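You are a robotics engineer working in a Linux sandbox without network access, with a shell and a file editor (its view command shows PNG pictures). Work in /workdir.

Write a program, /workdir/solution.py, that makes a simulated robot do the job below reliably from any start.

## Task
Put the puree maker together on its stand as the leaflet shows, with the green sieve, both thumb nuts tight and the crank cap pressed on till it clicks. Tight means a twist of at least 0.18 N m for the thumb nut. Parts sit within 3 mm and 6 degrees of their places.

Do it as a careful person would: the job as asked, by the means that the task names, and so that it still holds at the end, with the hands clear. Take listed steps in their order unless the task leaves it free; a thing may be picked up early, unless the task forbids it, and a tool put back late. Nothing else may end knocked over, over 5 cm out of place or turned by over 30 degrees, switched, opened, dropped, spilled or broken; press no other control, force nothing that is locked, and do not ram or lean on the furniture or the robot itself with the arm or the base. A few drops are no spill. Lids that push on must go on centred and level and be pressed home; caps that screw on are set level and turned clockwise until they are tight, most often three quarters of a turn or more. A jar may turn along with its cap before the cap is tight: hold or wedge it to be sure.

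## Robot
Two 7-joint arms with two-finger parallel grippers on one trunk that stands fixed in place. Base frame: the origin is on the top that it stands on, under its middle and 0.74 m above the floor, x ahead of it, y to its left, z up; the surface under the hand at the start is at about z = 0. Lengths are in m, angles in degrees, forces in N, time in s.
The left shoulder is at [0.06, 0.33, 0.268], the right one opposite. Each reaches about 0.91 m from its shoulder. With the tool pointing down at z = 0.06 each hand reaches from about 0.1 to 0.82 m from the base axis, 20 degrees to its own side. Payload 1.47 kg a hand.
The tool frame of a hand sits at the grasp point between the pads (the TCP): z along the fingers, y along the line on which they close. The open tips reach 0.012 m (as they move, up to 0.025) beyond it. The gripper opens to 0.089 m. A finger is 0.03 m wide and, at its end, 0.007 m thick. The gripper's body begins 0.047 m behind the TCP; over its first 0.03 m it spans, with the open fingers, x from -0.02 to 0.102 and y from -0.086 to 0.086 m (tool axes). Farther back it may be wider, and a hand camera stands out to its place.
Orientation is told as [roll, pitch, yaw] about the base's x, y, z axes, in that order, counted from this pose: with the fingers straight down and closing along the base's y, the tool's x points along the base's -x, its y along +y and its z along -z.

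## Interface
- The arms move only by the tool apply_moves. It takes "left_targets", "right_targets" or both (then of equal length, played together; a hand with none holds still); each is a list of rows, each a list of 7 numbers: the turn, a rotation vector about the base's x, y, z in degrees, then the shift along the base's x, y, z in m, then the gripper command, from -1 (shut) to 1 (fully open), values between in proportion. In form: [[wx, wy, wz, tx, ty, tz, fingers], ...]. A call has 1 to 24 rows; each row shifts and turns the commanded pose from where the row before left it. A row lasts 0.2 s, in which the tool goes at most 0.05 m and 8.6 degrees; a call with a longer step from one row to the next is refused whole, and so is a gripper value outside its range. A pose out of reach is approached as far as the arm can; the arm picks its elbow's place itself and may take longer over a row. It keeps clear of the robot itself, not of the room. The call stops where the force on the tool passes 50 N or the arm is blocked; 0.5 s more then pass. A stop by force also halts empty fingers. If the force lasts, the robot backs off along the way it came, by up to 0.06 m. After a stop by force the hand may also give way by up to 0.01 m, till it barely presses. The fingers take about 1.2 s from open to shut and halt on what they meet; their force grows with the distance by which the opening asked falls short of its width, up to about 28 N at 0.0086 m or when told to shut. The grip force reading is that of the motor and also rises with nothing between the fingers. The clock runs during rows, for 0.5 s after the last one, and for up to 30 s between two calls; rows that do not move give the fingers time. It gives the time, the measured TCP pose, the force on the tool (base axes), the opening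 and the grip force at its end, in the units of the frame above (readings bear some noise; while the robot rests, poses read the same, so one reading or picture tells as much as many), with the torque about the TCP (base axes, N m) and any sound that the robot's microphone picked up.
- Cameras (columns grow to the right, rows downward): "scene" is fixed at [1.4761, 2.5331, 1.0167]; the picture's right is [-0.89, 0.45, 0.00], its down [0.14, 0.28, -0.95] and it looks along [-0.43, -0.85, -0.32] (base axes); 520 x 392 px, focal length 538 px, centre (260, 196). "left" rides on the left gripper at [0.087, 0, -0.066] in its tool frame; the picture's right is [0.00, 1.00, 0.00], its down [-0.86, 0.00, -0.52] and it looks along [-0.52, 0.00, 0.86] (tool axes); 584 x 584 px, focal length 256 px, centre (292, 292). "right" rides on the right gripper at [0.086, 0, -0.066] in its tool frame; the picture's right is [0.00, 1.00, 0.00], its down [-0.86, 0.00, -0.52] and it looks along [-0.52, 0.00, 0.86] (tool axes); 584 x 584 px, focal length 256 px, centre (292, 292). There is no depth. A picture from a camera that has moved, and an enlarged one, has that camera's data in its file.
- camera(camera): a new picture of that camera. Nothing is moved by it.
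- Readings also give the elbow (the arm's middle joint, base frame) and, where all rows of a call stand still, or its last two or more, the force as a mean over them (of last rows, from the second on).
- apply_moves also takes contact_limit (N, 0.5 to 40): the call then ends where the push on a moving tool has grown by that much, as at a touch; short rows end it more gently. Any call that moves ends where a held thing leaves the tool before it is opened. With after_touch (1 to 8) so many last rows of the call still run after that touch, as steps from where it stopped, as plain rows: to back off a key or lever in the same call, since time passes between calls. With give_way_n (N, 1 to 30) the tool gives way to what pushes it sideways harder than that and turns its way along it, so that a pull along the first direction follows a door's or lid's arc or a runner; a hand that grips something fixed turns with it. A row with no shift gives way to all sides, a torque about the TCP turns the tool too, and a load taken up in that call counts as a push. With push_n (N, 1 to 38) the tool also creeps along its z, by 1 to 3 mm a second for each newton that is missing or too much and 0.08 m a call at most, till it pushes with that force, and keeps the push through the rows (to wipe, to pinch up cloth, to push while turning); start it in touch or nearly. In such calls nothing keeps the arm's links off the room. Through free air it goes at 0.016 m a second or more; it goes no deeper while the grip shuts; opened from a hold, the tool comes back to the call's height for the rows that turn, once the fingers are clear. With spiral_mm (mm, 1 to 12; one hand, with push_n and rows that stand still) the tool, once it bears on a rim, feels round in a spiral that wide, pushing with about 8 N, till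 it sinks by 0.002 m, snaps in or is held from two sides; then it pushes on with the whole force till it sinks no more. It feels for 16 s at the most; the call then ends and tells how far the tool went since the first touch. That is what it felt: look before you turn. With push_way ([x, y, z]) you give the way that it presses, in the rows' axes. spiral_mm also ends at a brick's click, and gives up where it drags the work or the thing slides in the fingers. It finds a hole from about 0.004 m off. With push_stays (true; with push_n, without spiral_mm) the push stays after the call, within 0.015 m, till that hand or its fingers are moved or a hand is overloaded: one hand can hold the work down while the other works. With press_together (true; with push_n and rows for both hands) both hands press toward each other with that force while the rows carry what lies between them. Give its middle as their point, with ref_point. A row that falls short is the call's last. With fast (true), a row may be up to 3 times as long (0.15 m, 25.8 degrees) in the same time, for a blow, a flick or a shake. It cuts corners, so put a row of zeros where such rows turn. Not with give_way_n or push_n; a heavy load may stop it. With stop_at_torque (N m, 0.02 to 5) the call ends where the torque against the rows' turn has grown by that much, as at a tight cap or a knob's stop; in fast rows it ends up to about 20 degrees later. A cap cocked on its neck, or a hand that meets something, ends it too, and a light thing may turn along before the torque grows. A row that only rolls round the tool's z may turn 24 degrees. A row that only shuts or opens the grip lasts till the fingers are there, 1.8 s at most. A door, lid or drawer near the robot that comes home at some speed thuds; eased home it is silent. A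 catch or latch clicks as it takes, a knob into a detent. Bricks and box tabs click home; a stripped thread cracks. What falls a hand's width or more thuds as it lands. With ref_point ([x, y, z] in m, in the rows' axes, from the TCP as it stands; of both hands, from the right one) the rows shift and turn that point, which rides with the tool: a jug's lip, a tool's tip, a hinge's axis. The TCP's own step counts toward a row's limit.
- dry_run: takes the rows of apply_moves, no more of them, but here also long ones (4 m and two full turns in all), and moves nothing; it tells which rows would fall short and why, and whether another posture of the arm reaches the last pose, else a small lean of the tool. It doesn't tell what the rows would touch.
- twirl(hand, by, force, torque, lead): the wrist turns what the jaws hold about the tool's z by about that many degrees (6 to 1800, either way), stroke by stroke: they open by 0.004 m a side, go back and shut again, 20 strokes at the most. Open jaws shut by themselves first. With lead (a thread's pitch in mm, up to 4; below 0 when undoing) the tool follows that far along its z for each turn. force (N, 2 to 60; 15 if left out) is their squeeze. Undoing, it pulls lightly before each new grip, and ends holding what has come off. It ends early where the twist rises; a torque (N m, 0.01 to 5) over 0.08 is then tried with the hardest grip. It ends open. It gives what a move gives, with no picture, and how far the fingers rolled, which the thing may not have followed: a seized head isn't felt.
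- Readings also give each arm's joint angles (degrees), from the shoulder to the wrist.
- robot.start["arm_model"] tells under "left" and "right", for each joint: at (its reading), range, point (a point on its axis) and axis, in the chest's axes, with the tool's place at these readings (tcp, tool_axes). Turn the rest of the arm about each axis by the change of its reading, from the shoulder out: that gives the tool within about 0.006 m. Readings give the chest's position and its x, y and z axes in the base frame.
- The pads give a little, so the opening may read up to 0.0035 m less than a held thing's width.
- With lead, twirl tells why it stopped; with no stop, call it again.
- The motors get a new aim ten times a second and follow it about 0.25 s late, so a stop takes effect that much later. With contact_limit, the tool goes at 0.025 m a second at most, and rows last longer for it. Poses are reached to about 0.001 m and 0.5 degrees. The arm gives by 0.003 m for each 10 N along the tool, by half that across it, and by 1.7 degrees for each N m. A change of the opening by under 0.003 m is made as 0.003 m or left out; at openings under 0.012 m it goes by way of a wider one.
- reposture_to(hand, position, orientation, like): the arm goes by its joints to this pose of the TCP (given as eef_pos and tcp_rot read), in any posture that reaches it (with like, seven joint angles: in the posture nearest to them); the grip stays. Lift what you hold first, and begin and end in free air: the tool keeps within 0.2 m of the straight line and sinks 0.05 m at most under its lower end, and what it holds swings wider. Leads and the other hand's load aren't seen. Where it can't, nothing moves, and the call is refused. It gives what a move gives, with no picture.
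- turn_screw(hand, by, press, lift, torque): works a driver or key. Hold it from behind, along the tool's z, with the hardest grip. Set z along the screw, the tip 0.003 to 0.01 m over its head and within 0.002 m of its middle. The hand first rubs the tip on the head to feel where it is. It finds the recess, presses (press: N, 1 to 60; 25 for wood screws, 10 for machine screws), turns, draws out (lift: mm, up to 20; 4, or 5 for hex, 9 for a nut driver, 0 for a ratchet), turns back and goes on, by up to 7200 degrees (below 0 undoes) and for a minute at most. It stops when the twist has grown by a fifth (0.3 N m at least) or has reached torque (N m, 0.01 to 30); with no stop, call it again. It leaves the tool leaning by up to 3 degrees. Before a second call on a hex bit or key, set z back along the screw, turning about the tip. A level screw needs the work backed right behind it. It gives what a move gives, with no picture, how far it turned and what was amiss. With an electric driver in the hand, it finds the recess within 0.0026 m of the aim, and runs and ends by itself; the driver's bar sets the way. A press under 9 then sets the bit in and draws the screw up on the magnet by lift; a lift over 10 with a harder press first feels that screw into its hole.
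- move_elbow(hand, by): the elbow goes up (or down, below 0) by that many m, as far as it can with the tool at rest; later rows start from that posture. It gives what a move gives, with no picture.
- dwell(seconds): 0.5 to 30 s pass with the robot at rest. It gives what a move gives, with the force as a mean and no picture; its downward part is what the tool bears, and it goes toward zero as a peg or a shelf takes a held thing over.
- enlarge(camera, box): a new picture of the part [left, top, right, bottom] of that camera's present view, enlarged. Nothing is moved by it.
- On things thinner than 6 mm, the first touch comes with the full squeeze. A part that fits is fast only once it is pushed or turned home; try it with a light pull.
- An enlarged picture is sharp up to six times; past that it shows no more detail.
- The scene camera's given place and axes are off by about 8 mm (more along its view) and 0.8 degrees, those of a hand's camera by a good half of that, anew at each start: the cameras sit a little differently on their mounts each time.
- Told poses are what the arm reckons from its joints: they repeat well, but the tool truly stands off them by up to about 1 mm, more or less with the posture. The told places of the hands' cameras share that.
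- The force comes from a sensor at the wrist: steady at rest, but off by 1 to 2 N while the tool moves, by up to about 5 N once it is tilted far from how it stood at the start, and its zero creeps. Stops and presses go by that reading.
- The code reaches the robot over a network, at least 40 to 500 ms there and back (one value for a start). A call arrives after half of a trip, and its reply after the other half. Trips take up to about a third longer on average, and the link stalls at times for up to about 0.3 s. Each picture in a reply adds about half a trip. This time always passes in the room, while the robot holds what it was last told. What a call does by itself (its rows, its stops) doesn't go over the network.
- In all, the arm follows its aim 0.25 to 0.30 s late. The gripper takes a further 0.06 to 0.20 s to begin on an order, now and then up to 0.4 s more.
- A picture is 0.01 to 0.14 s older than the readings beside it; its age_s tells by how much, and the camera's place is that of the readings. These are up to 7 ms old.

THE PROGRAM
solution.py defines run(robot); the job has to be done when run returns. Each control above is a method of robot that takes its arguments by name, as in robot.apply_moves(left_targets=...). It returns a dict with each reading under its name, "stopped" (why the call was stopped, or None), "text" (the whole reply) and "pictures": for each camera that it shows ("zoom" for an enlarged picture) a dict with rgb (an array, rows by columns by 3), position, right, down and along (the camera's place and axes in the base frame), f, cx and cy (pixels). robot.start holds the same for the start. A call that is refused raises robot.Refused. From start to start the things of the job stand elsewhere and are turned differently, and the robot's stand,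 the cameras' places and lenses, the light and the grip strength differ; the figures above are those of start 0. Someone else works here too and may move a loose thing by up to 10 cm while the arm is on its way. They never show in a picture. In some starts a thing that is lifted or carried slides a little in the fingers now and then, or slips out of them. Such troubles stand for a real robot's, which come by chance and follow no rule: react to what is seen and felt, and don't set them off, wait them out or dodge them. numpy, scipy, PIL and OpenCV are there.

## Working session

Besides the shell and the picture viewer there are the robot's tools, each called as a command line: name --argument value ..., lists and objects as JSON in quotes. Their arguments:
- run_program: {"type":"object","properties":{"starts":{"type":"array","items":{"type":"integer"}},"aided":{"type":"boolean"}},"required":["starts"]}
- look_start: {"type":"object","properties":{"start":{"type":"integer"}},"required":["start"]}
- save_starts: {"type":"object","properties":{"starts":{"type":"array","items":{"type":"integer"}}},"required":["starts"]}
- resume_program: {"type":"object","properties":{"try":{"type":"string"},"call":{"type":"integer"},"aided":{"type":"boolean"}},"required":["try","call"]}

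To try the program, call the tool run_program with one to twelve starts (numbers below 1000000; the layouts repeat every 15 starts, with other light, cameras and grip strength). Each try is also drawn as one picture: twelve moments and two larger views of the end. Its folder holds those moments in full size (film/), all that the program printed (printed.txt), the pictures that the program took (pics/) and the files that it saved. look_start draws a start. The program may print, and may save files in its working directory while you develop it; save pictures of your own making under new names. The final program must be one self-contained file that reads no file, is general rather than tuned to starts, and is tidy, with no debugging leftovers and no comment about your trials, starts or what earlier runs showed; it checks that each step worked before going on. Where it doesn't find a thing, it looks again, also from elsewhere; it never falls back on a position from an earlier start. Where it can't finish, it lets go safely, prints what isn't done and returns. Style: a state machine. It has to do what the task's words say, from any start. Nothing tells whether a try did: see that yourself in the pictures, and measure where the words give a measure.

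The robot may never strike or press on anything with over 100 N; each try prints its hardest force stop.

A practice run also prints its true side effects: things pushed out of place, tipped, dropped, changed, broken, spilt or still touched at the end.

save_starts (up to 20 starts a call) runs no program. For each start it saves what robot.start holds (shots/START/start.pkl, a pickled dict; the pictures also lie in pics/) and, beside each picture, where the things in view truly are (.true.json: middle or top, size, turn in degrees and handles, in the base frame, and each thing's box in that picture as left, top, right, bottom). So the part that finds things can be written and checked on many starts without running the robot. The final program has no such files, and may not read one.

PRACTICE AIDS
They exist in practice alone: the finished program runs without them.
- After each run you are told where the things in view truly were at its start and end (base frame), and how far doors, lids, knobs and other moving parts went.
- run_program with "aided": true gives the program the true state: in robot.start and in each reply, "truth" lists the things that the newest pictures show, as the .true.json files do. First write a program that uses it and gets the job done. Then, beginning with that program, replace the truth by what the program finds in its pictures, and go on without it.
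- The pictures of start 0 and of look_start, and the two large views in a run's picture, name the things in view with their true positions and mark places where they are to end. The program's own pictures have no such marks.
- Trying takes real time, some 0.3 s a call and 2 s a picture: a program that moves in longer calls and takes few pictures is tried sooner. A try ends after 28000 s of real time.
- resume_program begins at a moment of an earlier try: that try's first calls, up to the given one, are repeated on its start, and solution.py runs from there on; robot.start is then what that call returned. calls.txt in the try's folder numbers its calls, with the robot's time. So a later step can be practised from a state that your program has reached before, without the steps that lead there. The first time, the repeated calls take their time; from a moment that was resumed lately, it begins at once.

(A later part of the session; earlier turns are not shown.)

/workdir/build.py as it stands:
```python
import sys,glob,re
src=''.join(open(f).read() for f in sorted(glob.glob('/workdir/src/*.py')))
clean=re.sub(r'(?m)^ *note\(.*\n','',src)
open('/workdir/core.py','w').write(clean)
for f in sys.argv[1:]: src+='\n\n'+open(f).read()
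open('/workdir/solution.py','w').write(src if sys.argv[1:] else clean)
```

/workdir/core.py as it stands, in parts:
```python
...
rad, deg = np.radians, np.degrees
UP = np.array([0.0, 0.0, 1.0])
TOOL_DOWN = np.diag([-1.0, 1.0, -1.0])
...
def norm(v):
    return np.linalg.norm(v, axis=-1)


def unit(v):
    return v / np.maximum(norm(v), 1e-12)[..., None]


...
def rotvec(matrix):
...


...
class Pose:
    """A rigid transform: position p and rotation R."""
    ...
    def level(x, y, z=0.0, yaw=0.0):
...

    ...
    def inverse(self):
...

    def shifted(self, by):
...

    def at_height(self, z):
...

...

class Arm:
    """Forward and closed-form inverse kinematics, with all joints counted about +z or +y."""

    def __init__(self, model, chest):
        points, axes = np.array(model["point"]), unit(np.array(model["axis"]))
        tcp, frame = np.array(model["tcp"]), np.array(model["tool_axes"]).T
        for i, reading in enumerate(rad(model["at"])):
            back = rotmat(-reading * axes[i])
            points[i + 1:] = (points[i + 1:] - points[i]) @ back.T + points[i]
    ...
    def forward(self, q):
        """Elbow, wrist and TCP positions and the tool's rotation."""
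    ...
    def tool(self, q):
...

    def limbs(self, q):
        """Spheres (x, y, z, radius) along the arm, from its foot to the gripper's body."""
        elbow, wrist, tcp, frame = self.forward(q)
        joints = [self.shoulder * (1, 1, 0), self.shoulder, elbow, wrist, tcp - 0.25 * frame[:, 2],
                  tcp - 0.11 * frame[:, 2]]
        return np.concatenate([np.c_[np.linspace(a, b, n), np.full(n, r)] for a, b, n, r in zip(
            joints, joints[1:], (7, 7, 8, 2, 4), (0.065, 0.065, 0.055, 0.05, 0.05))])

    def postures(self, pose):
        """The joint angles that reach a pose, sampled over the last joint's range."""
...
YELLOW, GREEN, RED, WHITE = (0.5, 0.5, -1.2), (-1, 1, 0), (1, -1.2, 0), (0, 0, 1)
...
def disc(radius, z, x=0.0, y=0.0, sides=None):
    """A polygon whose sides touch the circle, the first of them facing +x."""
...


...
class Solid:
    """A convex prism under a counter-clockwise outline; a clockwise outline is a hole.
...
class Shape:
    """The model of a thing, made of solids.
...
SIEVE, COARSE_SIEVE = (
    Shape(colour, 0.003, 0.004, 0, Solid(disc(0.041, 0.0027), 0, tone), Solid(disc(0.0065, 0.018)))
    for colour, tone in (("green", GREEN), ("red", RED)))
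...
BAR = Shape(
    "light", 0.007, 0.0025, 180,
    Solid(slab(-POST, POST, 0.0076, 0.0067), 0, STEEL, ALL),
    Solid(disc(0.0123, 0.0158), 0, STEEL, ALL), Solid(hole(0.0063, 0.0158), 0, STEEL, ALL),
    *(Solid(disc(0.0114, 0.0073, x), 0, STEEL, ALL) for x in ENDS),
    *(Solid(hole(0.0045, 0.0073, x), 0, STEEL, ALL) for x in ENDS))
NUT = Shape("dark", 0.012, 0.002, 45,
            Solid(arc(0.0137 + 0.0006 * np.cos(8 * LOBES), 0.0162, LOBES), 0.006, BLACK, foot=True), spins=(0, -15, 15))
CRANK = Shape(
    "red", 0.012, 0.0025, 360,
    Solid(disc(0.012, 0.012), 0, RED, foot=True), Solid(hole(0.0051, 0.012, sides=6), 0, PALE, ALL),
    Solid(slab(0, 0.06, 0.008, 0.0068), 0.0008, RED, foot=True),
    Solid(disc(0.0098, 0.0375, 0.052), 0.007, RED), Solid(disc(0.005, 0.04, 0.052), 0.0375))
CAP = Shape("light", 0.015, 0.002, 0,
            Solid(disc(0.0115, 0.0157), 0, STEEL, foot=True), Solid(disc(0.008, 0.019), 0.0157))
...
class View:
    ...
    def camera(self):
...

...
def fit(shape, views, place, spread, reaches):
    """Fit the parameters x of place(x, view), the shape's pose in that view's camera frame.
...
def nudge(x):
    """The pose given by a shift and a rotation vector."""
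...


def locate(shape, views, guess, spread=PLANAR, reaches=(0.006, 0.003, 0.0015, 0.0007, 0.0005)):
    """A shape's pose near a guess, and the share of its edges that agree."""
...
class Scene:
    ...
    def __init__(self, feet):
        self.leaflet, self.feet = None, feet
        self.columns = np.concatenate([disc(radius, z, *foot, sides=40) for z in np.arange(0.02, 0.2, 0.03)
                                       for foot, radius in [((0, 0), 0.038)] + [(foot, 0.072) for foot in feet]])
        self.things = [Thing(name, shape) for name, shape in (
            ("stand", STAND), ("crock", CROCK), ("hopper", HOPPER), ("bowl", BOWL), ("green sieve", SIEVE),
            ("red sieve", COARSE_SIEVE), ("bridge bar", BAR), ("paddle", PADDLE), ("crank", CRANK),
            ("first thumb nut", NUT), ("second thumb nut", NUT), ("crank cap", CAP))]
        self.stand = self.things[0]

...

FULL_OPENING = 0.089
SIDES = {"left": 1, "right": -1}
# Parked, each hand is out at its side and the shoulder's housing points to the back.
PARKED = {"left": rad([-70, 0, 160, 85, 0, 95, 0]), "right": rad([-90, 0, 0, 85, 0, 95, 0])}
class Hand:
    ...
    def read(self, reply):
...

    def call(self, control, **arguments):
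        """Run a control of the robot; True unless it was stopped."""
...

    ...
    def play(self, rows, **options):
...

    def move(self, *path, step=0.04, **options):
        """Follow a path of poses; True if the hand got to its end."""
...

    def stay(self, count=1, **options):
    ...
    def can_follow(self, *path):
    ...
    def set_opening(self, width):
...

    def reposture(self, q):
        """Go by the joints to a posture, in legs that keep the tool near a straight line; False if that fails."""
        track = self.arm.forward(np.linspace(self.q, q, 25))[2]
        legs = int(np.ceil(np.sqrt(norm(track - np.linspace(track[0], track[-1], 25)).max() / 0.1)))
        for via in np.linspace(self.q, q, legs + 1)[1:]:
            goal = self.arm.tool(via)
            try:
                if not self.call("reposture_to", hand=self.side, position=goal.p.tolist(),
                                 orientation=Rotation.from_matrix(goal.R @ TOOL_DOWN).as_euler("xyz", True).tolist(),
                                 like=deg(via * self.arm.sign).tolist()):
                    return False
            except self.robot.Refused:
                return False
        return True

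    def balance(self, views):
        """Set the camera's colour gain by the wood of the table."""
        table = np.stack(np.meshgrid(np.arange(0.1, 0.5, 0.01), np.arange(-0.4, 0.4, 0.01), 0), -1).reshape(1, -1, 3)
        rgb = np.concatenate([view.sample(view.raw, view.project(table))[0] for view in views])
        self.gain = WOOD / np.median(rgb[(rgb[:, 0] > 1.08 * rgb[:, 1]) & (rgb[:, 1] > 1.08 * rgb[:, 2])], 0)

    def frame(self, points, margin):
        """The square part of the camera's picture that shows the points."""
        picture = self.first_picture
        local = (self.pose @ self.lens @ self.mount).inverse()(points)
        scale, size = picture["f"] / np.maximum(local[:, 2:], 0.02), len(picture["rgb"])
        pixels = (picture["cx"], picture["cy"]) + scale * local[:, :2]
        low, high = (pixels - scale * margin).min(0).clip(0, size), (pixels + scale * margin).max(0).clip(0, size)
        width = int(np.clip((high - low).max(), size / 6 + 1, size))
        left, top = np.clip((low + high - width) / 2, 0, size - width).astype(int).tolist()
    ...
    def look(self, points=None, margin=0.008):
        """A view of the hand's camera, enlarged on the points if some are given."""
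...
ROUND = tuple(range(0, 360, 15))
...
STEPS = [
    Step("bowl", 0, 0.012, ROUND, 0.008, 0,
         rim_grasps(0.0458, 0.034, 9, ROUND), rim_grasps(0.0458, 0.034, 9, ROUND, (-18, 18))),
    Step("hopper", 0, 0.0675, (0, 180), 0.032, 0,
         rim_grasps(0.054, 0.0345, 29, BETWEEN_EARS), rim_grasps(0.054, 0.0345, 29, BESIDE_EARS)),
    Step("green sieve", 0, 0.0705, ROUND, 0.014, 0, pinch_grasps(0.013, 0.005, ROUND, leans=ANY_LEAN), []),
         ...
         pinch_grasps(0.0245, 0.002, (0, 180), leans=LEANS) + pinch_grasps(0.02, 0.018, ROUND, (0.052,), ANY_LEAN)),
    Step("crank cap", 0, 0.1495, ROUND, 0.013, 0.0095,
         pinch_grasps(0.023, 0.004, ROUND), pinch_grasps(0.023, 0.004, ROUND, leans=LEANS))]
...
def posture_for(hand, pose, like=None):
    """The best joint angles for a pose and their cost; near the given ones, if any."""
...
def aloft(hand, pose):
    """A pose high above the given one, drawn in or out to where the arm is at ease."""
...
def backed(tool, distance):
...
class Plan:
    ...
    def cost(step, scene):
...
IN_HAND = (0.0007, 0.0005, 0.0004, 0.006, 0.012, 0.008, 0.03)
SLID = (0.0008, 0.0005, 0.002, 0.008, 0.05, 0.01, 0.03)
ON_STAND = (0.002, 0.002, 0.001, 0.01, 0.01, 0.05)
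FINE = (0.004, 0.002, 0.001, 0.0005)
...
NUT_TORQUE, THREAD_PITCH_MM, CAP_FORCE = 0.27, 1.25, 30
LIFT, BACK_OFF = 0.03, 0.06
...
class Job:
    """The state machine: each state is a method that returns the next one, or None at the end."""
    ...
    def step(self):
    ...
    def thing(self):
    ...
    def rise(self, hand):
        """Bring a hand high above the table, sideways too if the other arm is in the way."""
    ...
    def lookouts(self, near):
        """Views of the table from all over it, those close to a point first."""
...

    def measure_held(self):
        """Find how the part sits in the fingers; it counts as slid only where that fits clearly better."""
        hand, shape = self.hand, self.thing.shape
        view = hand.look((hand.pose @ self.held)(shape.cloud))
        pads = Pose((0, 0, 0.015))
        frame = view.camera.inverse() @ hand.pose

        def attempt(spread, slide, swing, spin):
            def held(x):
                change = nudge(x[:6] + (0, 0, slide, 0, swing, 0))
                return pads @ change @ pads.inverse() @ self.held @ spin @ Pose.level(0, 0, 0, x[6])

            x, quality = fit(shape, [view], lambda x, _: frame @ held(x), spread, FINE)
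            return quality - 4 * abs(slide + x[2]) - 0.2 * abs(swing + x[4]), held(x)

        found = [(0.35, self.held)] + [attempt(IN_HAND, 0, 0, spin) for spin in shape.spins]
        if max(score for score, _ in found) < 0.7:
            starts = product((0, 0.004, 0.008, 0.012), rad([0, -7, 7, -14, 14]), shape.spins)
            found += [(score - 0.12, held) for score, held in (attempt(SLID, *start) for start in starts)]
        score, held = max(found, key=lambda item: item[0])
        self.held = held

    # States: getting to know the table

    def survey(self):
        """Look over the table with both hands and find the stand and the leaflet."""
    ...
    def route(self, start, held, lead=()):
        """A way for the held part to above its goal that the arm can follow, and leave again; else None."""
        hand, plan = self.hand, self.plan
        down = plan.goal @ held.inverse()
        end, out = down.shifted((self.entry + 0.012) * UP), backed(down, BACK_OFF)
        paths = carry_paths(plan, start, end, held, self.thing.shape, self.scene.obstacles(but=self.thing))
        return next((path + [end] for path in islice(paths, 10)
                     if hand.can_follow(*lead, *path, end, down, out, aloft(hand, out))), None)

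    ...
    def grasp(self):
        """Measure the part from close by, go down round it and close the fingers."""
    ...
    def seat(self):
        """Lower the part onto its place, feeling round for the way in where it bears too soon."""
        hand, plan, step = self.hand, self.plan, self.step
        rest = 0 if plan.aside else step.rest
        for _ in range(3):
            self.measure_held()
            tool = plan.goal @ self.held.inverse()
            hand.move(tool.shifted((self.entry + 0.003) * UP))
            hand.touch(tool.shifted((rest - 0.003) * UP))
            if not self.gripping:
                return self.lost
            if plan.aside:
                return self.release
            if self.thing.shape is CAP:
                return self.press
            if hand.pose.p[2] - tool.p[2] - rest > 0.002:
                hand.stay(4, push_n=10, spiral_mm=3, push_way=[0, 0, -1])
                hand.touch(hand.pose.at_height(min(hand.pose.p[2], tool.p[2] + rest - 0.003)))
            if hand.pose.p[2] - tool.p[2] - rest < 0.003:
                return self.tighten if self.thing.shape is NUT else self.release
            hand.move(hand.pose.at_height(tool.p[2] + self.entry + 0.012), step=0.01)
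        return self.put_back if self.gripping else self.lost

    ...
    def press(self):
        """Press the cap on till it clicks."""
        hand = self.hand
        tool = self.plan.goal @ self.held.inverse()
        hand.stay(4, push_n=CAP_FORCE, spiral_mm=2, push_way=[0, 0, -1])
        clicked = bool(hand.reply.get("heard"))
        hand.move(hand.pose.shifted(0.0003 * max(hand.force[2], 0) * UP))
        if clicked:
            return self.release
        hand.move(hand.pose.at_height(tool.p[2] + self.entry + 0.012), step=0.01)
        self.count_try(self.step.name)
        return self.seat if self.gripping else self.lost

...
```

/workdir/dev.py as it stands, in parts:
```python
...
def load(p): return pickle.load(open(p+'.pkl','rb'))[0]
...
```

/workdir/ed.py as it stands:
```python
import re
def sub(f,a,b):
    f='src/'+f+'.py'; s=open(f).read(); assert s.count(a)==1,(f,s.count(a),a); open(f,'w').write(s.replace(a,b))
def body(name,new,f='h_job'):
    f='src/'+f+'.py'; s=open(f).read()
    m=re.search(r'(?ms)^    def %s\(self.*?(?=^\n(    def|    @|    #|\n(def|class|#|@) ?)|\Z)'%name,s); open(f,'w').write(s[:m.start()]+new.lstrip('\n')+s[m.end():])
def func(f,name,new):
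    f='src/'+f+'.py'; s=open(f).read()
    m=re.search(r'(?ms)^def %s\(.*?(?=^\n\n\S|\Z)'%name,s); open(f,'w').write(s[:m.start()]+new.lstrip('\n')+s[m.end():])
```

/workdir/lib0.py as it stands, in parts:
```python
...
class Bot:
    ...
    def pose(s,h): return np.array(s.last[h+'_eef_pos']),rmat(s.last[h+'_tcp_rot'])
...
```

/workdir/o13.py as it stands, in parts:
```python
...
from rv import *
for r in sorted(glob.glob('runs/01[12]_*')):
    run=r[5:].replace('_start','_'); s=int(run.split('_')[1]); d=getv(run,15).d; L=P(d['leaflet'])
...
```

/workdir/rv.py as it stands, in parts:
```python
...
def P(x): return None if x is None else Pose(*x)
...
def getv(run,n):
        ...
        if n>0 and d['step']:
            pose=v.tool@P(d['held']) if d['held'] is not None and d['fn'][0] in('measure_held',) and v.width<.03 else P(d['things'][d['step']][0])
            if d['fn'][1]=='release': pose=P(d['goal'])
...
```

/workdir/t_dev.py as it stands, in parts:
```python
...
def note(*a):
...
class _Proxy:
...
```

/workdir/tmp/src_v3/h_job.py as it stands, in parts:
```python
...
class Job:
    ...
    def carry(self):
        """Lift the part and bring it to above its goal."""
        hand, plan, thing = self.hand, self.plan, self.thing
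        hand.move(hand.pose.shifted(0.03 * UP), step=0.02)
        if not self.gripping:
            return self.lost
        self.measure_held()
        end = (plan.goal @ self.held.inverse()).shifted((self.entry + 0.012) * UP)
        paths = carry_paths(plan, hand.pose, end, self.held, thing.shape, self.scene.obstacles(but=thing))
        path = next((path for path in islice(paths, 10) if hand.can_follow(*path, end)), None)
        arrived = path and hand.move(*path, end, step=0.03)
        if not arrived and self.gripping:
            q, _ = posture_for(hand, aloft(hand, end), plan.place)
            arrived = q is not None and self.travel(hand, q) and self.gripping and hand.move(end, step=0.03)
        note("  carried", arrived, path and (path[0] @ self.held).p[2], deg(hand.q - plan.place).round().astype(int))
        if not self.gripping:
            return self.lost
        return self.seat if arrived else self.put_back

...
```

View /workdir/tmp/a.png

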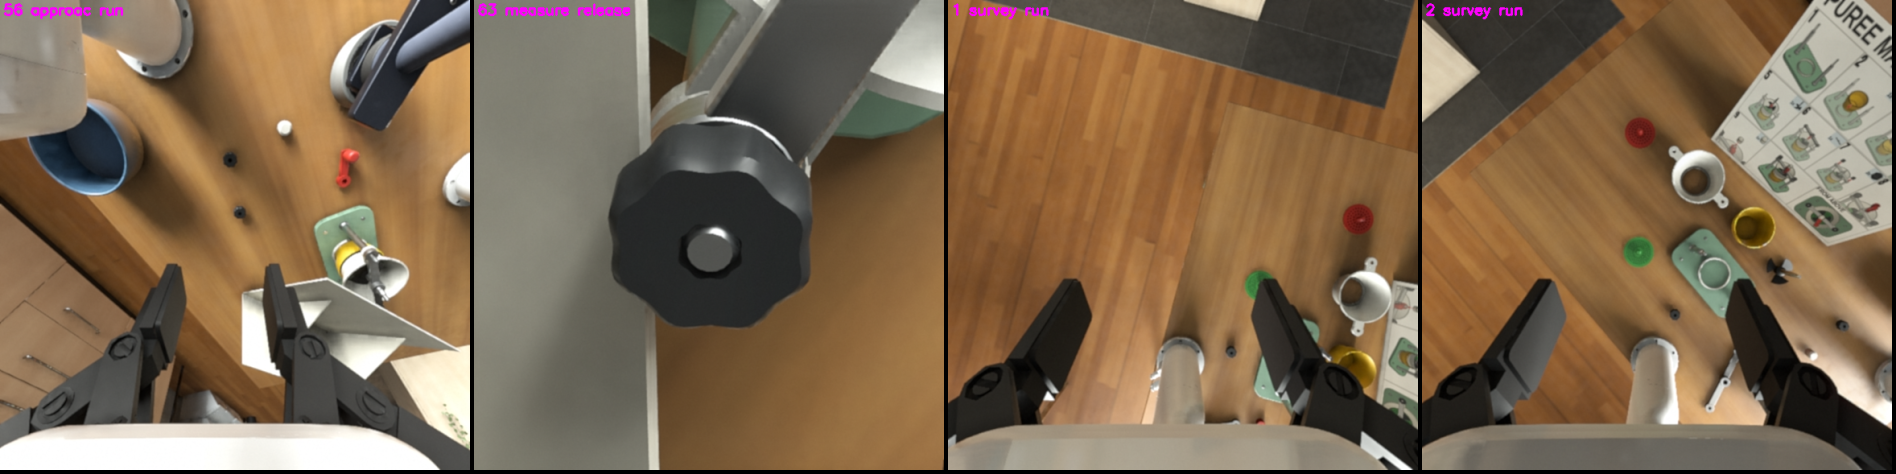

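```bash
cd /workdir; cat > o14.py <<'E'
from rv import *
import re
# moves of things by truth
for r in sorted(glob.glob(f'runs/{sys.argv[1]}_*')):
    out=[];last={}
    for f in sorted(glob.glob(r+'/v/*.pkl')):
        d=pickle.load(open(f,'rb')); n=int(f[-7:-4])
        for t in d['truth'] or []:
            k=t['name']; c=np.array(t['centre'])
            if k=='thumb nut': continue
            if k in last and norm(c-last[k][0])>.006 and (k in('leaflet','coarse sieve') or 'puree' not in k and k not in('fine sieve','bridge bar','crank cap') or c[2]-t['size'][2]/2<.003 and last[k][0][2]-t['size'][2]/2<.003): out.append(f"{k.split()[-1]} v{last[k][1]}-{n} {((c-last[k][0])*1e3).round()[:2]} {t['yaw']-last[k][2]:.0f}")
            last[k]=(c,n,t['yaw'])
    print(r[5:],'; '.join(out))
print(list(last))
E
python3 o14.py '01[12]'
```

```text
011_start15 
011_start16 
011_start17 
011_start18 
011_start19 
011_start23 
012_start20 
012_start21 
012_start22 leaflet v22-28 [-114. -100.] -27; leaflet v33-34 [-3.  0.] 0; leaflet v79-80 [-2. -2.] 1; leaflet v80-81 [-2. -1.] 1; crank v91-92 [60. 40.] 10
012_start24 
012_start25 
012_start26 leaflet v49-51 [-174.  250.] 15; leaflet v53-54 [ 24. -15.] 3; leaflet v54-55 [ 8. -9.] 7; sieve v43-60 [14.  5.] 1; leaflet v60-61 [ 19. -11.] -2; sieve v60-61 [21. -3.] 3; leaflet v61-62 [ 7. -3.] 0; leaflet v62-63 [14. -2.] -1
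012_start27 paddle v26-27 [-29. -39.] 13; leaflet v26-28 [-163. -115.] -4; leaflet v30-31 [37. 29.] 2
012_start28 
012_start29 
012_start33 
['puree bowl', 'puree hopper', 'fine sieve', 'puree paddle', 'bridge bar', 'puree crank', 'crank cap', 'leaflet', 'coarse sieve', 'stoneware crock']
```

```bash
cd /workdir
python3 - <<'E'
from rv import *
for n in (29,30,31,32,33,34,35,36):
    d=getv('012_24',n).d; print(n,d['fn'],[(t['centre'],t['yaw']) for t in d['truth'] if 'hopper' in t['name']],P(d['things']['hopper'][0]).p)
E
grep -E " v(38|39) " runs/012_start33/log.txt | cut -c1-200; grep -E " v(49) " runs/012_start26/log.txt | cut -c1-200
```

```text
29 ['approach', 'run'] [([0.52, 0.219, 0.025], -134.0)] [0.5202 0.2215 0.    ]
30 ['approach', 'run'] [([0.52, 0.219, 0.025], -134.0)] [0.5202 0.2215 0.    ]
31 ['measure', 'grasp'] [([0.52, 0.219, 0.025], -134.0)] [0.5202 0.2215 0.    ]
32 ['measure', 'grasp'] [([0.63, 0.232, 0.033], -144.0)] [ 0.5213  0.2179 -0.    ]
33 ['approach', 'run'] [([0.63, 0.231, 0.025], -142.0)] [ 0.5213  0.2179 -0.    ]
34 ['measure', 'grasp'] [([0.63, 0.231, 0.025], -142.0)] [ 0.5213  0.2179 -0.    ]
35 ['approach', 'run'] [([0.63, 0.231, 0.025], -142.0)] [ 0.5213  0.2179 -0.    ]
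36 ['approach', 'run'] [([0.63, 0.231, 0.025], -142.0)] [0.6293 0.2316 0.    ]
212s c139 v38   check [-1.4 -0.13 -0.37] [-0.20 -0.25 -1.3] 0.34
214s c141 v38   reposture right 2 0.23
214s c142 v38 REFUSED reposture_to it found no way there; nothing moved
222s c145 v38   reposture right 3 0.21
231s c150 v39 BRIDGE BAR right cost 5.7  0 [26 62 76 121 -71 65 -80] [69 27 5 94 -3 58 -15] ()
283s c185 v49   check [-1.2 0.48 0.18] [0.77 0.19 1.6] 0.39
285s c187 v49   reposture left 2 0.29
290s c189 v49   reposture right 3 0.24
```

```bash
cd /workdir; python3 - <<'E'
from ed import *
# --- safe repostures
sub('b_kin','''    def limbs(self, q):''','''    def lowest(self, q):
        """The height of the lowest point of the arm beyond its shoulder, over all the given postures."""
        elbow, wrist, tcp, frame = self.forward(q)
        hand = tcp[..., 2, None] + frame[..., 2, :] @ HAND_CORNERS.T
        return min(hand.min(), elbow[..., 2].min() - 0.06, wrist[..., 2].min() - 0.06)

    def limbs(self, q):''')
sub('b_kin','''class Arm:''','''HAND_CORNERS = np.array([(0, 0.05, 0.025), (0, -0.05, 0.025), (0.103, 0, -0.053), (-0.056, 0, -0.078),
                         (0, 0.09, -0.04), (0, -0.09, -0.04)])


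class Arm:''')
body('reposture','''
    def reposture(self, q):
        """Go by the joints to a posture, by way of upright ones if the arm would dip; False if that fails."""
        def upright(q):
            return np.array([q[0], 0, q[2], rad(85), 0, rad(95), q[6]])

        def lowest(stops):
            return min(CEILING, *(self.arm.lowest(np.linspace(a, b, 25)) for a, b in zip(stops, stops[1:])))

        stops = max(([self.q, *vias, q] for vias in (
            [], [upright(q)], [upright(self.q)], [upright(self.q), upright(q)])), key=lowest)
        note("  reposture", self.side, len(stops), lowest(stops), deg(self.q).round(), deg(q).round()) if lowest(stops) < CEILING else None
        return all(self.swing_to(stop) for stop in stops[1:])

    def swing_to(self, q):
        """Turn the joints evenly to a posture, in legs that keep the tool near a straight line."""
        track = self.arm.forward(np.linspace(self.q, q, 25))[2]
        legs = int(np.ceil(np.sqrt(norm(track - np.linspace(track[0], track[-1], 25)).max() / 0.1)))
        for via in np.linspace(self.q, q, legs + 1)[1:]:
            goal = self.arm.tool(via)
            try:
                if not self.call("reposture_to", hand=self.side, position=goal.p.tolist(),
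                                 orientation=Rotation.from_matrix(goal.R @ TOOL_DOWN).as_euler("xyz", True).tolist(),
                                 like=deg(via * self.arm.sign).tolist()):
                    return False
            except self.robot.Refused:
                return False
        return True
''','f_hand')
sub('f_hand','FULL_OPENING = 0.089\n','FULL_OPENING = 0.089\nCEILING = 0.305  # Nothing on the table stands nearly as high.\n')
# --- cap
sub('g_plan','0.1495, ROUND, 0.013, 0.0095,','0.1495, ROUND, 0.013, 0.005,')
sub('h_job','''            if self.thing.shape is CAP:
                return self.press
''','')
sub('h_job','''                return self.tighten if self.thing.shape is NUT else self.release''','''                return {NUT: self.tighten, CAP: self.press}.get(self.thing.shape, self.release)''')
sub('h_job','hand.stay(4, push_n=CAP_FORCE, spiral_mm=2, push_way=[0, 0, -1])','hand.stay(12, push_n=CAP_FORCE, push_way=[0, 0, -1])')
E
python3 build.py; cat > o15.py <<'E'
from o7 import *
import itertools
# travel heights between planned postures
res=[]
class H(Hand):
    def __init__(s,side): s.side=side; s.arm=ARMS[side]; s.shunned=[]
    def swing_to(s,q): s.low=min(s.low,s.arm.lowest(np.linspace(s.q,q,25))); s.q=q; s.n+=1; return True
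import re
Q={'left':[],'right':[]}
for f in glob.glob('runs/01[12]*/log.txt'):
    for m in re.finditer(r'(left|right) cost.*?\[(.*?)\] \[(.*?)\]',open(f).read()):
        h=H(m[1])
        for k in (2,3):
            q=rad([float(x) for x in m[k].split()]); p=aloft(h,backed(h.arm.tool(q),.09)); q2,c=posture_for(h,p,q)
            if q2 is not None: Q[m[1]].append(q2)
rng=np.random.default_rng(0)
for side in Q:
    h=H(side); out=[]
    for i in range(600):
        a,b=[Q[side][j] for j in rng.integers(len(Q[side]),size=2)]
        if i%2: b=PARKED[side]
        h.q=a; h.low=1; h.n=0; d=h.arm.lowest(np.linspace(a,b,25)); h.reposture(b); out.append((d,h.low,h.n))
    out=np.array(out); print(side,'direct',np.percentile(out[:,0],[0,5,50])*1000,'routed',np.percentile(out[:,1],[0,1,5,50])*1000,np.bincount(out[:,2].astype(int)))
E
python3 o15.py
```

```text
left direct [139. 245. 321.] routed [306. 308. 312. 334.] [  0 441 159]
right direct [141. 303. 335.] routed [305. 307. 314. 335.] [  0 566  33   1]
```

```bash
cd /workdir; cat > o16.py <<'E'
from rv import *
V={'old':SIEVE,'foot':Shape("green",0.003,0.004,0,Solid(disc(0.041,0.0027),0,GREEN,foot=True),Solid(disc(0.0065,0.018))),
   'foot2':Shape("green",0.003,0.004,0,Solid(disc(0.0408,0.0027),0.0003,GREEN,foot=True),Solid(disc(0.0065,0.018)))}
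R={k:[] for k in V}; Hd={k:[] for k in V}
for r in sorted(glob.glob('runs/01[12]_*')):
    run=r[5:].replace('_start','_'); prev=None
    for f in sorted(glob.glob(r+'/v/*.pkl')):
        d=pickle.load(open(f,'rb')); n=int(f[-7:-4])
        if d['step']!='green sieve': continue
        if d['fn']==['measure','grasp']:
            v=getv(run,n); res={k:locate(s,[v],P(d['things'][d['step']][0])) for k,s in V.items()}
            if prev and prev[0]==n-1:
                for k in V: R[k].append([*(v.tool.R.T@(res[k][0].p-prev[1][k][0].p))[:2]*1e3,prev[1][k][1],res[k][1]])
            prev=n,res
        if d['fn'][0]=='measure_held' and d['fn'][1]=='carry':
            v=getv(run,n); fr=v.camera.inverse()@v.tool
            for k,s in V.items():
                x,q=fit(s,[v],lambda x,_:fr@nudge(x)@P(d['held']),IN_HAND[:6],FINE); Hd[k].append([*x[:3]*1e3,q])
for k in V: a=np.array(R[k]); b=np.array(Hd[k]); print(k,a.mean(0).round(2),a.std(0).round(2),a.min(0).round(2),'| held',b.mean(0).round(2),b.std(0).round(2))
E
python3 o16.py
```

```text
old [-0.18 -0.07  0.95  0.86] [0.72 0.41 0.07 0.15] [-2.59 -0.57  0.8   0.64] | held [-0.71 -0.1   0.42  1.  ] [0.45 0.33 0.48 0.01]
foot [-0.04 -0.07  0.76  0.85] [0.62 0.26 0.18 0.14] [-1.29 -0.39  0.53  0.64] | held [-1.04 -0.12  0.4   1.  ] [0.5  0.35 0.47 0.  ]
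foot2 [-0.13 -0.08  0.93  0.95] [0.45 0.26 0.1  0.1 ] [-1.16 -0.44  0.64  0.61] | held [-0.48 -0.11 -0.04  1.  ] [0.49 0.34 0.46 0.  ]
```

```bash
cd /workdir; python3 - <<'E'
from ed import *
sub('c_shape','Solid(disc(0.041, 0.0027), 0, tone), Solid','Solid(disc(0.0408, 0.0027), 0.0003, tone, foot=True),\n          Solid')
body('measure_held','''
    def measure_held(self):
        """Find how the part sits in the fingers; it counts as slid only where that fits clearly better."""
        hand, shape = self.hand, self.thing.shape
        view = hand.look((hand.pose @ self.held)(shape.cloud))
        frame, pads = view.camera.inverse() @ hand.pose, Pose((0, 0, 0.015))
        down = unit(-hand.pose.R[2] * (1, 0, 1))

        def attempt(spread, slide, swing, spin):
            def held(x):
                change = nudge(x[:6] + (*(slide * down), 0, swing, 0))
                return pads @ change @ pads.inverse() @ self.held @ spin @ Pose.level(0, 0, 0, x[6])

            x, quality = fit(shape, [view], lambda x, _: frame @ held(x), spread, FINE)
            return quality - 4 * abs(slide + x[2]) - 0.2 * abs(swing + x[4]), held(x)

        found = [(0.35, self.held)] + [attempt(IN_HAND, 0, 0, spin) for spin in shape.spins]
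        if max(score for score, _ in found) < 0.7:
            swings = rad([0, -7, 7, -14, 14] if shape in (BAR, CRANK) else [0])
            starts = product(np.arange(0, 0.016, 0.003), swings, shape.spins)
            found += [(score - 0.12, held) for score, held in (attempt(SLID, *start) for start in starts)]
        score, held = max(found, key=lambda item: item[0])
        note("  held", hand.width, score, (held.p - self.held.p) * 1000, deg(rotvec(held.R @ self.held.R.T)), len(found))
        self.held = held
''')
sub('h_job','SLID = (0.0008, 0.0005, 0.002, 0.008, 0.05, 0.01, 0.03)','SLID = (0.0008, 0.0005, 0.0015, 0.008, 0.03, 0.01, 0.03)')
sub('h_job','''        end, out = down.shifted((self.entry + 0.012) * UP), backed(down, BACK_OFF)''','''        end, out = down.shifted((self.entry + 0.012) * UP), backed(down, BACK_OFF)''')
sub('h_job','''next((path + [end] for path in islice(paths, 10)
                     if hand.can_follow(*lead, *path, end, down, out, aloft(hand, out))), None)''','''next((path for path in islice(paths, 10)
                     if hand.can_follow(*lead, *path, down, out, aloft(hand, out))), None)''')
sub('h_job','''        rest = 0 if plan.aside else step.rest
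''','''        rest, top = 0 if plan.aside else step.rest, hand.pose
''')
sub('h_job','''            hand.move(tool.shifted((self.entry + 0.003) * UP))
''','''            hand.move(tool.shifted((self.entry + 0.01) * UP), step=0.02)
''')
sub('h_job','''            hand.move(hand.pose.at_height(tool.p[2] + self.entry + 0.012), step=0.01)
        return self.put_back''','''            hand.move(hand.pose.at_height(tool.p[2] + self.entry), top, step=0.01)
        return self.put_back''')
E
cat > t_drop.py <<'E'
def run(robot):
    j=_JOB[0]=Job(_Proxy(robot)); rng=np.random.default_rng(int(abs(robot.start['left_eef_pos'][0])*1e6)); out=open('drops.txt','w')
    st=j.survey
    while st!=j.approach: st=st()
    j.todo=list(STEPS)
    def carry():
        h=j.hand; path=j.route(h.pose,j.held)
        if path:
            rows=h.rows(path,0.03); k=int(rng.integers(2,max(3,len(rows)*2//3))); rows=rows[:k+3]
            h.grip=h.grip; g=2*(j.plan.grasp.width+.008)/FULL_OPENING-1
            rows=rows[:k]+[r[:6]+[g] for r in rows[k:]]; h.grip=g; h.play(rows)
        h.set_opening(.06); z=(h.pose@j.held).p[2]; at=(h.pose@j.held).p; j.held=None; h.call('dwell',seconds=3); j.rise(h)
        nm={'green sieve':'fine sieve','first thumb nut':'thumb nut','second thumb nut':'thumb nut','bowl':'puree bowl','hopper':'puree hopper','paddle':'puree paddle','crank':'puree crank'}.get(j.step.name,j.step.name)
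        T=[]
        for v in chain([h.look()],islice(j.lookouts(at),3)):
            T=[t for t in j.robot.truth if t['name']==nm and not any(norm(np.array(t['centre'][:2])-o.pose.p[:2])<.008 for o in j.scene.things if o.pose and o is not j.thing and o.shape is NUT)]
            if T: break
        t=T[0] if T else None
        print(j.step.name,round(z,2),t and (t['tilt'],t['foot_top_z'],round(norm(np.array(t['centre'][:2])-at[:2]),2),t['centre'][:2],t['yaw'],_N[0]),file=out,flush=True)
        if t: j.thing.pose=Pose.level(*t['centre'][:2],0,rad(t['yaw']))
        return j.next_step
    j.carry=carry
    st=j.approach
    while st:
        try: st=st()
        except Trouble as e: print(e); st=j.next_step
E
python3 build.py t_dev.py t_drop.py
```

```text
(no output)
```

run_program --starts '[0,1,2,6,9,13]' --aided true

```text
start 0: the program ran to its end; ended at 443 s after 304 calls; force stops 0; side effects: fm bridge was dropped, not set down; fm bowl was dropped, not set down; fm hopper was dropped, not set down; picture: runs/013_start0/film.png
truly, at the start (base frame, m): puree bowl middle [0.314, 0.38, 0.026], turned -173.0 degrees; puree hopper middle [0.495, 0.289, 0.025], turned -141.0 degrees; fine sieve middle [0.417, 0.519, 0.009], turned -38.0 degrees; puree paddle middle [0.209, 0.256, 0.044], turned 144.0 degrees; bridge bar middle [0.276, -0.131, 0.008], turned -47.0 degrees; puree crank middle [0.057, 0.093, 0.02], turned 144.0 degrees; thumb nut middle [0.299, 0.061, 0.009], turned -39.0 degrees; thumb nut middle [0.175, 0.153, 0.009], turned -40.0 degrees; crank cap middle [0.135, 0.118, 0.01], turned 51.0 degrees; leaflet middle [0.555, -0.036, 0.133], turned -141.0 degrees
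truly, at the end (base frame, m): puree bowl middle [0.381, 0.357, 0.026], turned -145.0 degrees; puree hopper middle [0.494, 0.197, 0.025], turned -146.0 degrees; fine sieve middle [0.422, 0.341, 0.061], turned -55.0 degrees; puree paddle middle [0.262, 0.336, 0.019], turned 53.0 degrees; bridge bar middle [0.278, -0.119, 0.01], turned -17.0 degrees; puree crank middle [0.079, 0.043, 0.02], turned 174.0 degrees; thumb nut middle [0.468, 0.04, 0.009], turned -67.0 degrees; thumb nut middle [0.174, 0.152, 0.009], turned -39.0 degrees; crank cap middle [0.117, 0.128, 0.011], turned 57.0 degrees

start 1: the program ran to its end; ended at 483 s after 296 calls; force stops 0; side effects: none; picture: runs/013_start1/film.png
truly, at the start (base frame, m): puree bowl middle [0.104, -0.128, 0.026], turned 87.0 degrees; puree hopper middle [0.287, -0.029, 0.025], turned -115.0 degrees; fine sieve middle [0.223, -0.292, 0.009], turned 65.0 degrees; puree paddle middle [0.456, -0.222, 0.044], turned -158.0 degrees; bridge bar middle [0.459, -0.451, 0.008], turned -79.0 degrees; puree crank middle [0.539, -0.302, 0.02], turned -128.0 degrees; thumb nut middle [0.633, -0.351, 0.009], turned 162.0 degrees; thumb nut middle [0.445, -0.075, 0.009], turned -76.0 degrees; crank cap middle [0.395, -0.135, 0.01], turned 54.0 degrees; leaflet middle [0.503, 0.08, 0.133], turned -45.0 degrees
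truly, at the end (base frame, m): puree bowl middle [0.246, 0.126, 0.026], turned -141.0 degrees; puree hopper middle [0.312, -0.041, 0.025], turned -126.0 degrees; fine sieve middle [0.251, -0.257, 0.017], turned 56.0 degrees; puree paddle middle [0.537, -0.136, 0.044], turned 103.0 degrees; bridge bar middle [0.456, -0.449, 0.008], turned -67.0 degrees; puree crank middle [0.539, -0.302, 0.02], turned -128.0 degrees; thumb nut middle [0.773, -0.29, 0.009], turned 57.0 degrees; thumb nut middle [0.444, -0.076, 0.009], turned -68.0 degrees; crank cap middle [0.387, -0.142, 0.01], turned 47.0 degrees; leaflet middle [0.504, 0.08, 0.133], turned -45.0 degrees
The bridge bar slipped out of the fingers.
The crank was not found.

start 2: the program ran to its end; ended at 376 s after 237 calls; force stops 0; side effects: fm sieve on the floor; picture: runs/013_start2/film.png
truly, at the start (base frame, m): puree bowl middle [0.336, 0.438, 0.026], turned -8.0 degrees; puree hopper middle [0.526, 0.31, 0.025], turned -124.0 degrees; fine sieve middle [0.473, 0.505, 0.009], turned -8.0 degrees; puree paddle middle [0.266, 0.02, 0.044], turned 32.0 degrees; bridge bar middle [0.093, 0.021, 0.008], turned -44.0 degrees; puree crank middle [0.159, 0.17, 0.02], turned -155.0 degrees; thumb nut middle [0.282, -0.165, 0.009], turned 80.0 degrees; thumb nut middle [0.353, 0.049, 0.009], turned 89.0 degrees; crank cap middle [0.398, 0.098, 0.01], turned 150.0 degrees; leaflet middle [0.628, 0.006, 0.133], turned -139.0 degrees; coarse sieve middle [0.661, 0.421, 0.009], turned -135.0 degrees
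truly, at the end (base frame, m): puree bowl middle [0.377, 0.446, 0.026], turned -36.0 degrees; puree hopper middle [0.422, 0.351, 0.049], turned -131.0 degrees; puree paddle middle [0.297, 0.109, 0.056], turned 13.0 degrees; bridge bar middle [0.131, 0.019, 0.008], turned -43.0 degrees; puree crank middle [0.082, 0.252, 0.012], turned 25.0 degrees; thumb nut middle [0.267, 0.053, 0.009], turned 137.0 degrees; thumb nut middle [0.252, -0.148, 0.013], turned -43.0 degrees; crank cap middle [0.391, 0.124, 0.01], turned 159.0 degrees; leaflet middle [0.628, 0.006, 0.133], turned -139.0 degrees

start 6: the program ran to its end; ended at 363 s after 238 calls; force stops 0; side effects: none; picture: runs/013_start6/film.png
truly, at the start (base frame, m): puree bowl middle [0.395, -0.084, 0.026], turned -130.0 degrees; puree hopper middle [0.238, 0.05, 0.025], turned 146.0 degrees; fine sieve middle [0.004, -0.141, 0.009], turned 23.0 degrees; puree paddle middle [0.49, -0.166, 0.044], turned -110.0 degrees; bridge bar middle [0.354, -0.421, 0.008], turned 13.0 degrees; puree crank middle [0.627, -0.266, 0.02], turned -166.0 degrees; thumb nut middle [0.195, -0.234, 0.009], turned -29.0 degrees; thumb nut middle [0.483, -0.327, 0.009], turned 166.0 degrees; crank cap middle [0.52, -0.466, 0.01], turned -74.0 degrees; leaflet middle [0.535, 0.082, 0.133], turned -39.0 degrees
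truly, at the end (base frame, m): puree bowl middle [0.388, -0.115, 0.043], turned -116.0 degrees; puree hopper middle [0.276, 0.098, 0.025], turned 157.0 degrees; fine sieve middle [0.157, -0.182, 0.015], turned -24.0 degrees; puree paddle middle [0.489, -0.167, 0.044], turned -110.0 degrees; bridge bar middle [0.357, -0.386, 0.008], turned 35.0 degrees; puree crank middle [0.667, -0.223, 0.02], turned -159.0 degrees; thumb nut middle [0.177, -0.228, 0.01], turned -76.0 degrees; thumb nut middle [0.45, -0.443, 0.009], turned -106.0 degrees; crank cap middle [0.512, -0.411, 0.01], turned -75.0 degrees

start 9: the program ran to its end; ended at 367 s after 248 calls; force stops 0; side effects: none; picture: runs/013_start9/film.png
truly, at the start (base frame, m): puree bowl middle [0.271, 0.357, 0.026], turned -111.0 degrees; puree hopper middle [0.52, 0.219, 0.025], turned -134.0 degrees; fine sieve middle [0.43, 0.538, 0.009], turned 97.0 degrees; puree paddle middle [0.206, -0.066, 0.044], turned -91.0 degrees; bridge bar middle [0.342, -0.072, 0.008], turned 58.0 degrees; puree crank middle [0.177, 0.228, 0.02], turned 57.0 degrees; thumb nut middle [0.15, 0.129, 0.009], turned -106.0 degrees; thumb nut middle [0.371, 0.105, 0.009], turned 117.0 degrees; crank cap middle [0.116, -0.202, 0.01], turned 38.0 degrees; leaflet middle [0.595, -0.032, 0.133], turned -134.0 degrees
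truly, at the end (base frame, m): puree bowl middle [0.191, 0.379, 0.026], turned 117.0 degrees; puree hopper middle [0.457, 0.341, 0.025], turned -161.0 degrees; fine sieve middle [0.375, 0.42, 0.009], turned 105.0 degrees; puree paddle middle [0.298, 0.034, 0.044], turned -64.0 degrees; bridge bar middle [0.344, -0.071, 0.008], turned 57.0 degrees; puree crank middle [0.301, 0.299, 0.012], turned -156.0 degrees; thumb nut middle [0.157, 0.058, 0.009], turned -107.0 degrees; thumb nut middle [0.343, 0.046, 0.012], turned 104.0 degrees; crank cap middle [0.172, -0.131, 0.01], turned 17.0 degrees; stoneware crock middle [0.251, -0.385, 0.043], turned -135.0 degrees

start 13: the program ran to its end; ended at 533 s after 319 calls; force stops 0; side effects: none; picture: runs/013_start13/film.png
truly, at the start (base frame, m): puree bowl middle [0.093, 0.167, 0.026], turned 174.0 degrees; puree hopper middle [0.353, 0.301, 0.025], turned -87.0 degrees; fine sieve middle [0.213, 0.404, 0.009], turned 91.0 degrees; puree paddle middle [0.312, -0.139, 0.044], turned 149.0 degrees; bridge bar middle [0.179, -0.118, 0.008], turned 80.0 degrees; puree crank middle [0.396, 0.124, 0.02], turned -33.0 degrees; thumb nut middle [0.077, -0.087, 0.009], turned -70.0 degrees; thumb nut middle [0.46, -0.139, 0.009], turned -78.0 degrees; crank cap middle [0.394, -0.303, 0.01], turned 91.0 degrees; leaflet middle [0.572, 0.185, 0.133], turned -89.0 degrees; coarse sieve middle [0.32, 0.515, 0.009], turned -90.0 degrees
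truly, at the end (base frame, m): puree bowl middle [0.002, 0.096, 0.042], turned 76.0 degrees; puree hopper middle [0.384, 0.352, 0.025], turned -77.0 degrees; fine sieve middle [0.213, 0.404, 0.009], turned 91.0 degrees; puree paddle middle [0.441, -0.106, 0.017], turned 38.0 degrees; bridge bar middle [0.179, -0.111, 0.008], turned 113.0 degrees; puree crank middle [0.396, 0.124, 0.02], turned -33.0 degrees; thumb nut middle [0.107, 0.002, 0.009], turned 26.0 degrees; thumb nut middle [0.478, -0.122, 0.009], turned -115.0 degrees; crank cap middle [0.39, -0.304, 0.01], turned 91.0 degrees; stoneware crock middle [0.6, -0.345, 0.043], turned -90.0 degrees
The crank was not found.
```

```bash
cd /workdir; cat runs/013*/drops.txt | sed 's/first thumb nut/nut/; s/second thumb nut/nut/; s/green //; s/bridge //; s/crank cap/cap/' | python3 -c "
import sys,collections
D=collections.defaultdict(list)
for l in sys.stdin:
    n,z,r=l.split(None,2); r=eval(r); D[n].append(f'{z}:'+(f'{r[0]}deg z{r[1][0]*1e3:.0f} d{r[2]*100:.0f}' if r else 'none'))
for k,v in D.items(): print(k,' | '.join(v))"; python3 o14.py 013 | grep -o -E "^013\S*|leaflet v[^;]*" | tr '\n' ' '; grep -h reposture runs/013*/log.txt | cut -c1-160
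```

```text
013_start0 013_start1 013_start13 013_start2 013_start6 013_start9 Traceback (most recent call last):
  File "<string>", line 5, in <module>
    n,z,r=l.split(None,2); r=eval(r); D[n].append(f'{z}:'+(f'{r[0]}deg z{r[1][0]*1e3:.0f} d{r[2]*100:.0f}' if r else 'none'))
                             ~~~~^^^
  File "<string>", line 1, in <module>
NameError: name 'np' is not defined. Did you mean: 'n'?
```

```bash
cd /workdir; cat runs/013*/drops.txt | sed 's/first thumb nut/nut/; s/second thumb nut/nut/; s/green //; s/bridge //; s/crank cap/cap/' | python3 -c "
import sys,collections,numpy as np
D=collections.defaultdict(list)
for l in sys.stdin:
    n,z,r=l.split(None,2); r=eval(r); D[n].append(f'{z}:'+(f'{r[0]}deg z{r[1][0]*1e3:.0f} d{r[2]*100:.0f}' if r else 'none'))
for k,v in D.items(): print(k,' | '.join(v))"; grep -h -B3 -A3 LOST runs/013*/log.txt | cut -c1-140
```

```text
bowl 0.17:0deg z0 d6 | 0.17:180deg z0 d27 | 0.07:69deg z-30 d14 | 0.17:0deg z0 d10 | 0.07:70deg z-19 d5 | 0.11:0deg z0 d15
hopper 0.17:0deg z0 d8 | 0.17:0deg z0 d9 | 0.03:0deg z0 d1 | 0.17:68deg z-57 d11 | 0.17:0deg z0 d12 | 0.17:180deg z0 d11
sieve 0.18:0deg z52 d2 | 0.12:12deg z-1 d4 | 0.18:0deg z0 d0 | 0.18:90deg z-748 d523 | 0.18:10deg z-3 d4 | 0.18:0deg z0 d10
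paddle 0.1:111deg z-45 d10 | 0.18:0deg z0 d14 | 0.18:111deg z-45 d12 | 0.18:0deg z12 d3 | 0.1:0deg z0 d3 | 0.14:0deg z0 d7
bar 0.17:1deg z0 d8 | 0.18:0deg z0 d0 | 0.17:0deg z0 d3 | 0.03:0deg z0 d1 | 0.17:0deg z0 d1 | 0.17:0deg z0 d2
nut 0.18:180deg z0 d15 | 0.18:0deg z0 d0 | 0.18:180deg z0 d15 | 0.18:0deg z0 d3 | 0.18:180deg z0 d13 | 0.18:0deg z0 d5 | 0.18:90deg z-6 d22 | 0.18:180deg z0 d18 | 0.05:12deg z-2 d2 | 0.18:180deg z0 d14 | 0.17:42deg z-7 d8 | 0.18:0deg z0 d7
crank 0.03:0deg z0 d3 | 0.13:87deg z-5 d29 | 0.17:0deg z0 d8 | 0.09:87deg z-5 d12
cap 0.17:88deg z-1 d2 | 0.17:0deg z0 d2 | 0.17:0deg z0 d2 | 0.17:0deg z0 d2 | 0.17:0deg z0 d5 | 0.03:0deg z0 d4
233s c144 v34   hover [0.33 0.46] -0.03 0.80
238s c147 v35   down [-0.04 0.07] 0.00 0.79
242s c149 v35    * apply_moves stopped in row 2 (right hand): the held thing left the tool; the commanded pose is now the measured one {}
242s c149 v35   LOST [0.45 -0.42 0.0567] 0.00
244s c152 v36   search [0.46 -0.45 0.0000]
246s c154 v37 BRIDGE BAR right cost 0.41  0 [-11 10 -3 144 1 26 -115] [34 -35 3 162 2 52 -100] ()
249s c158 v38   hover [0.45 0.33] -0.09 0.84
```

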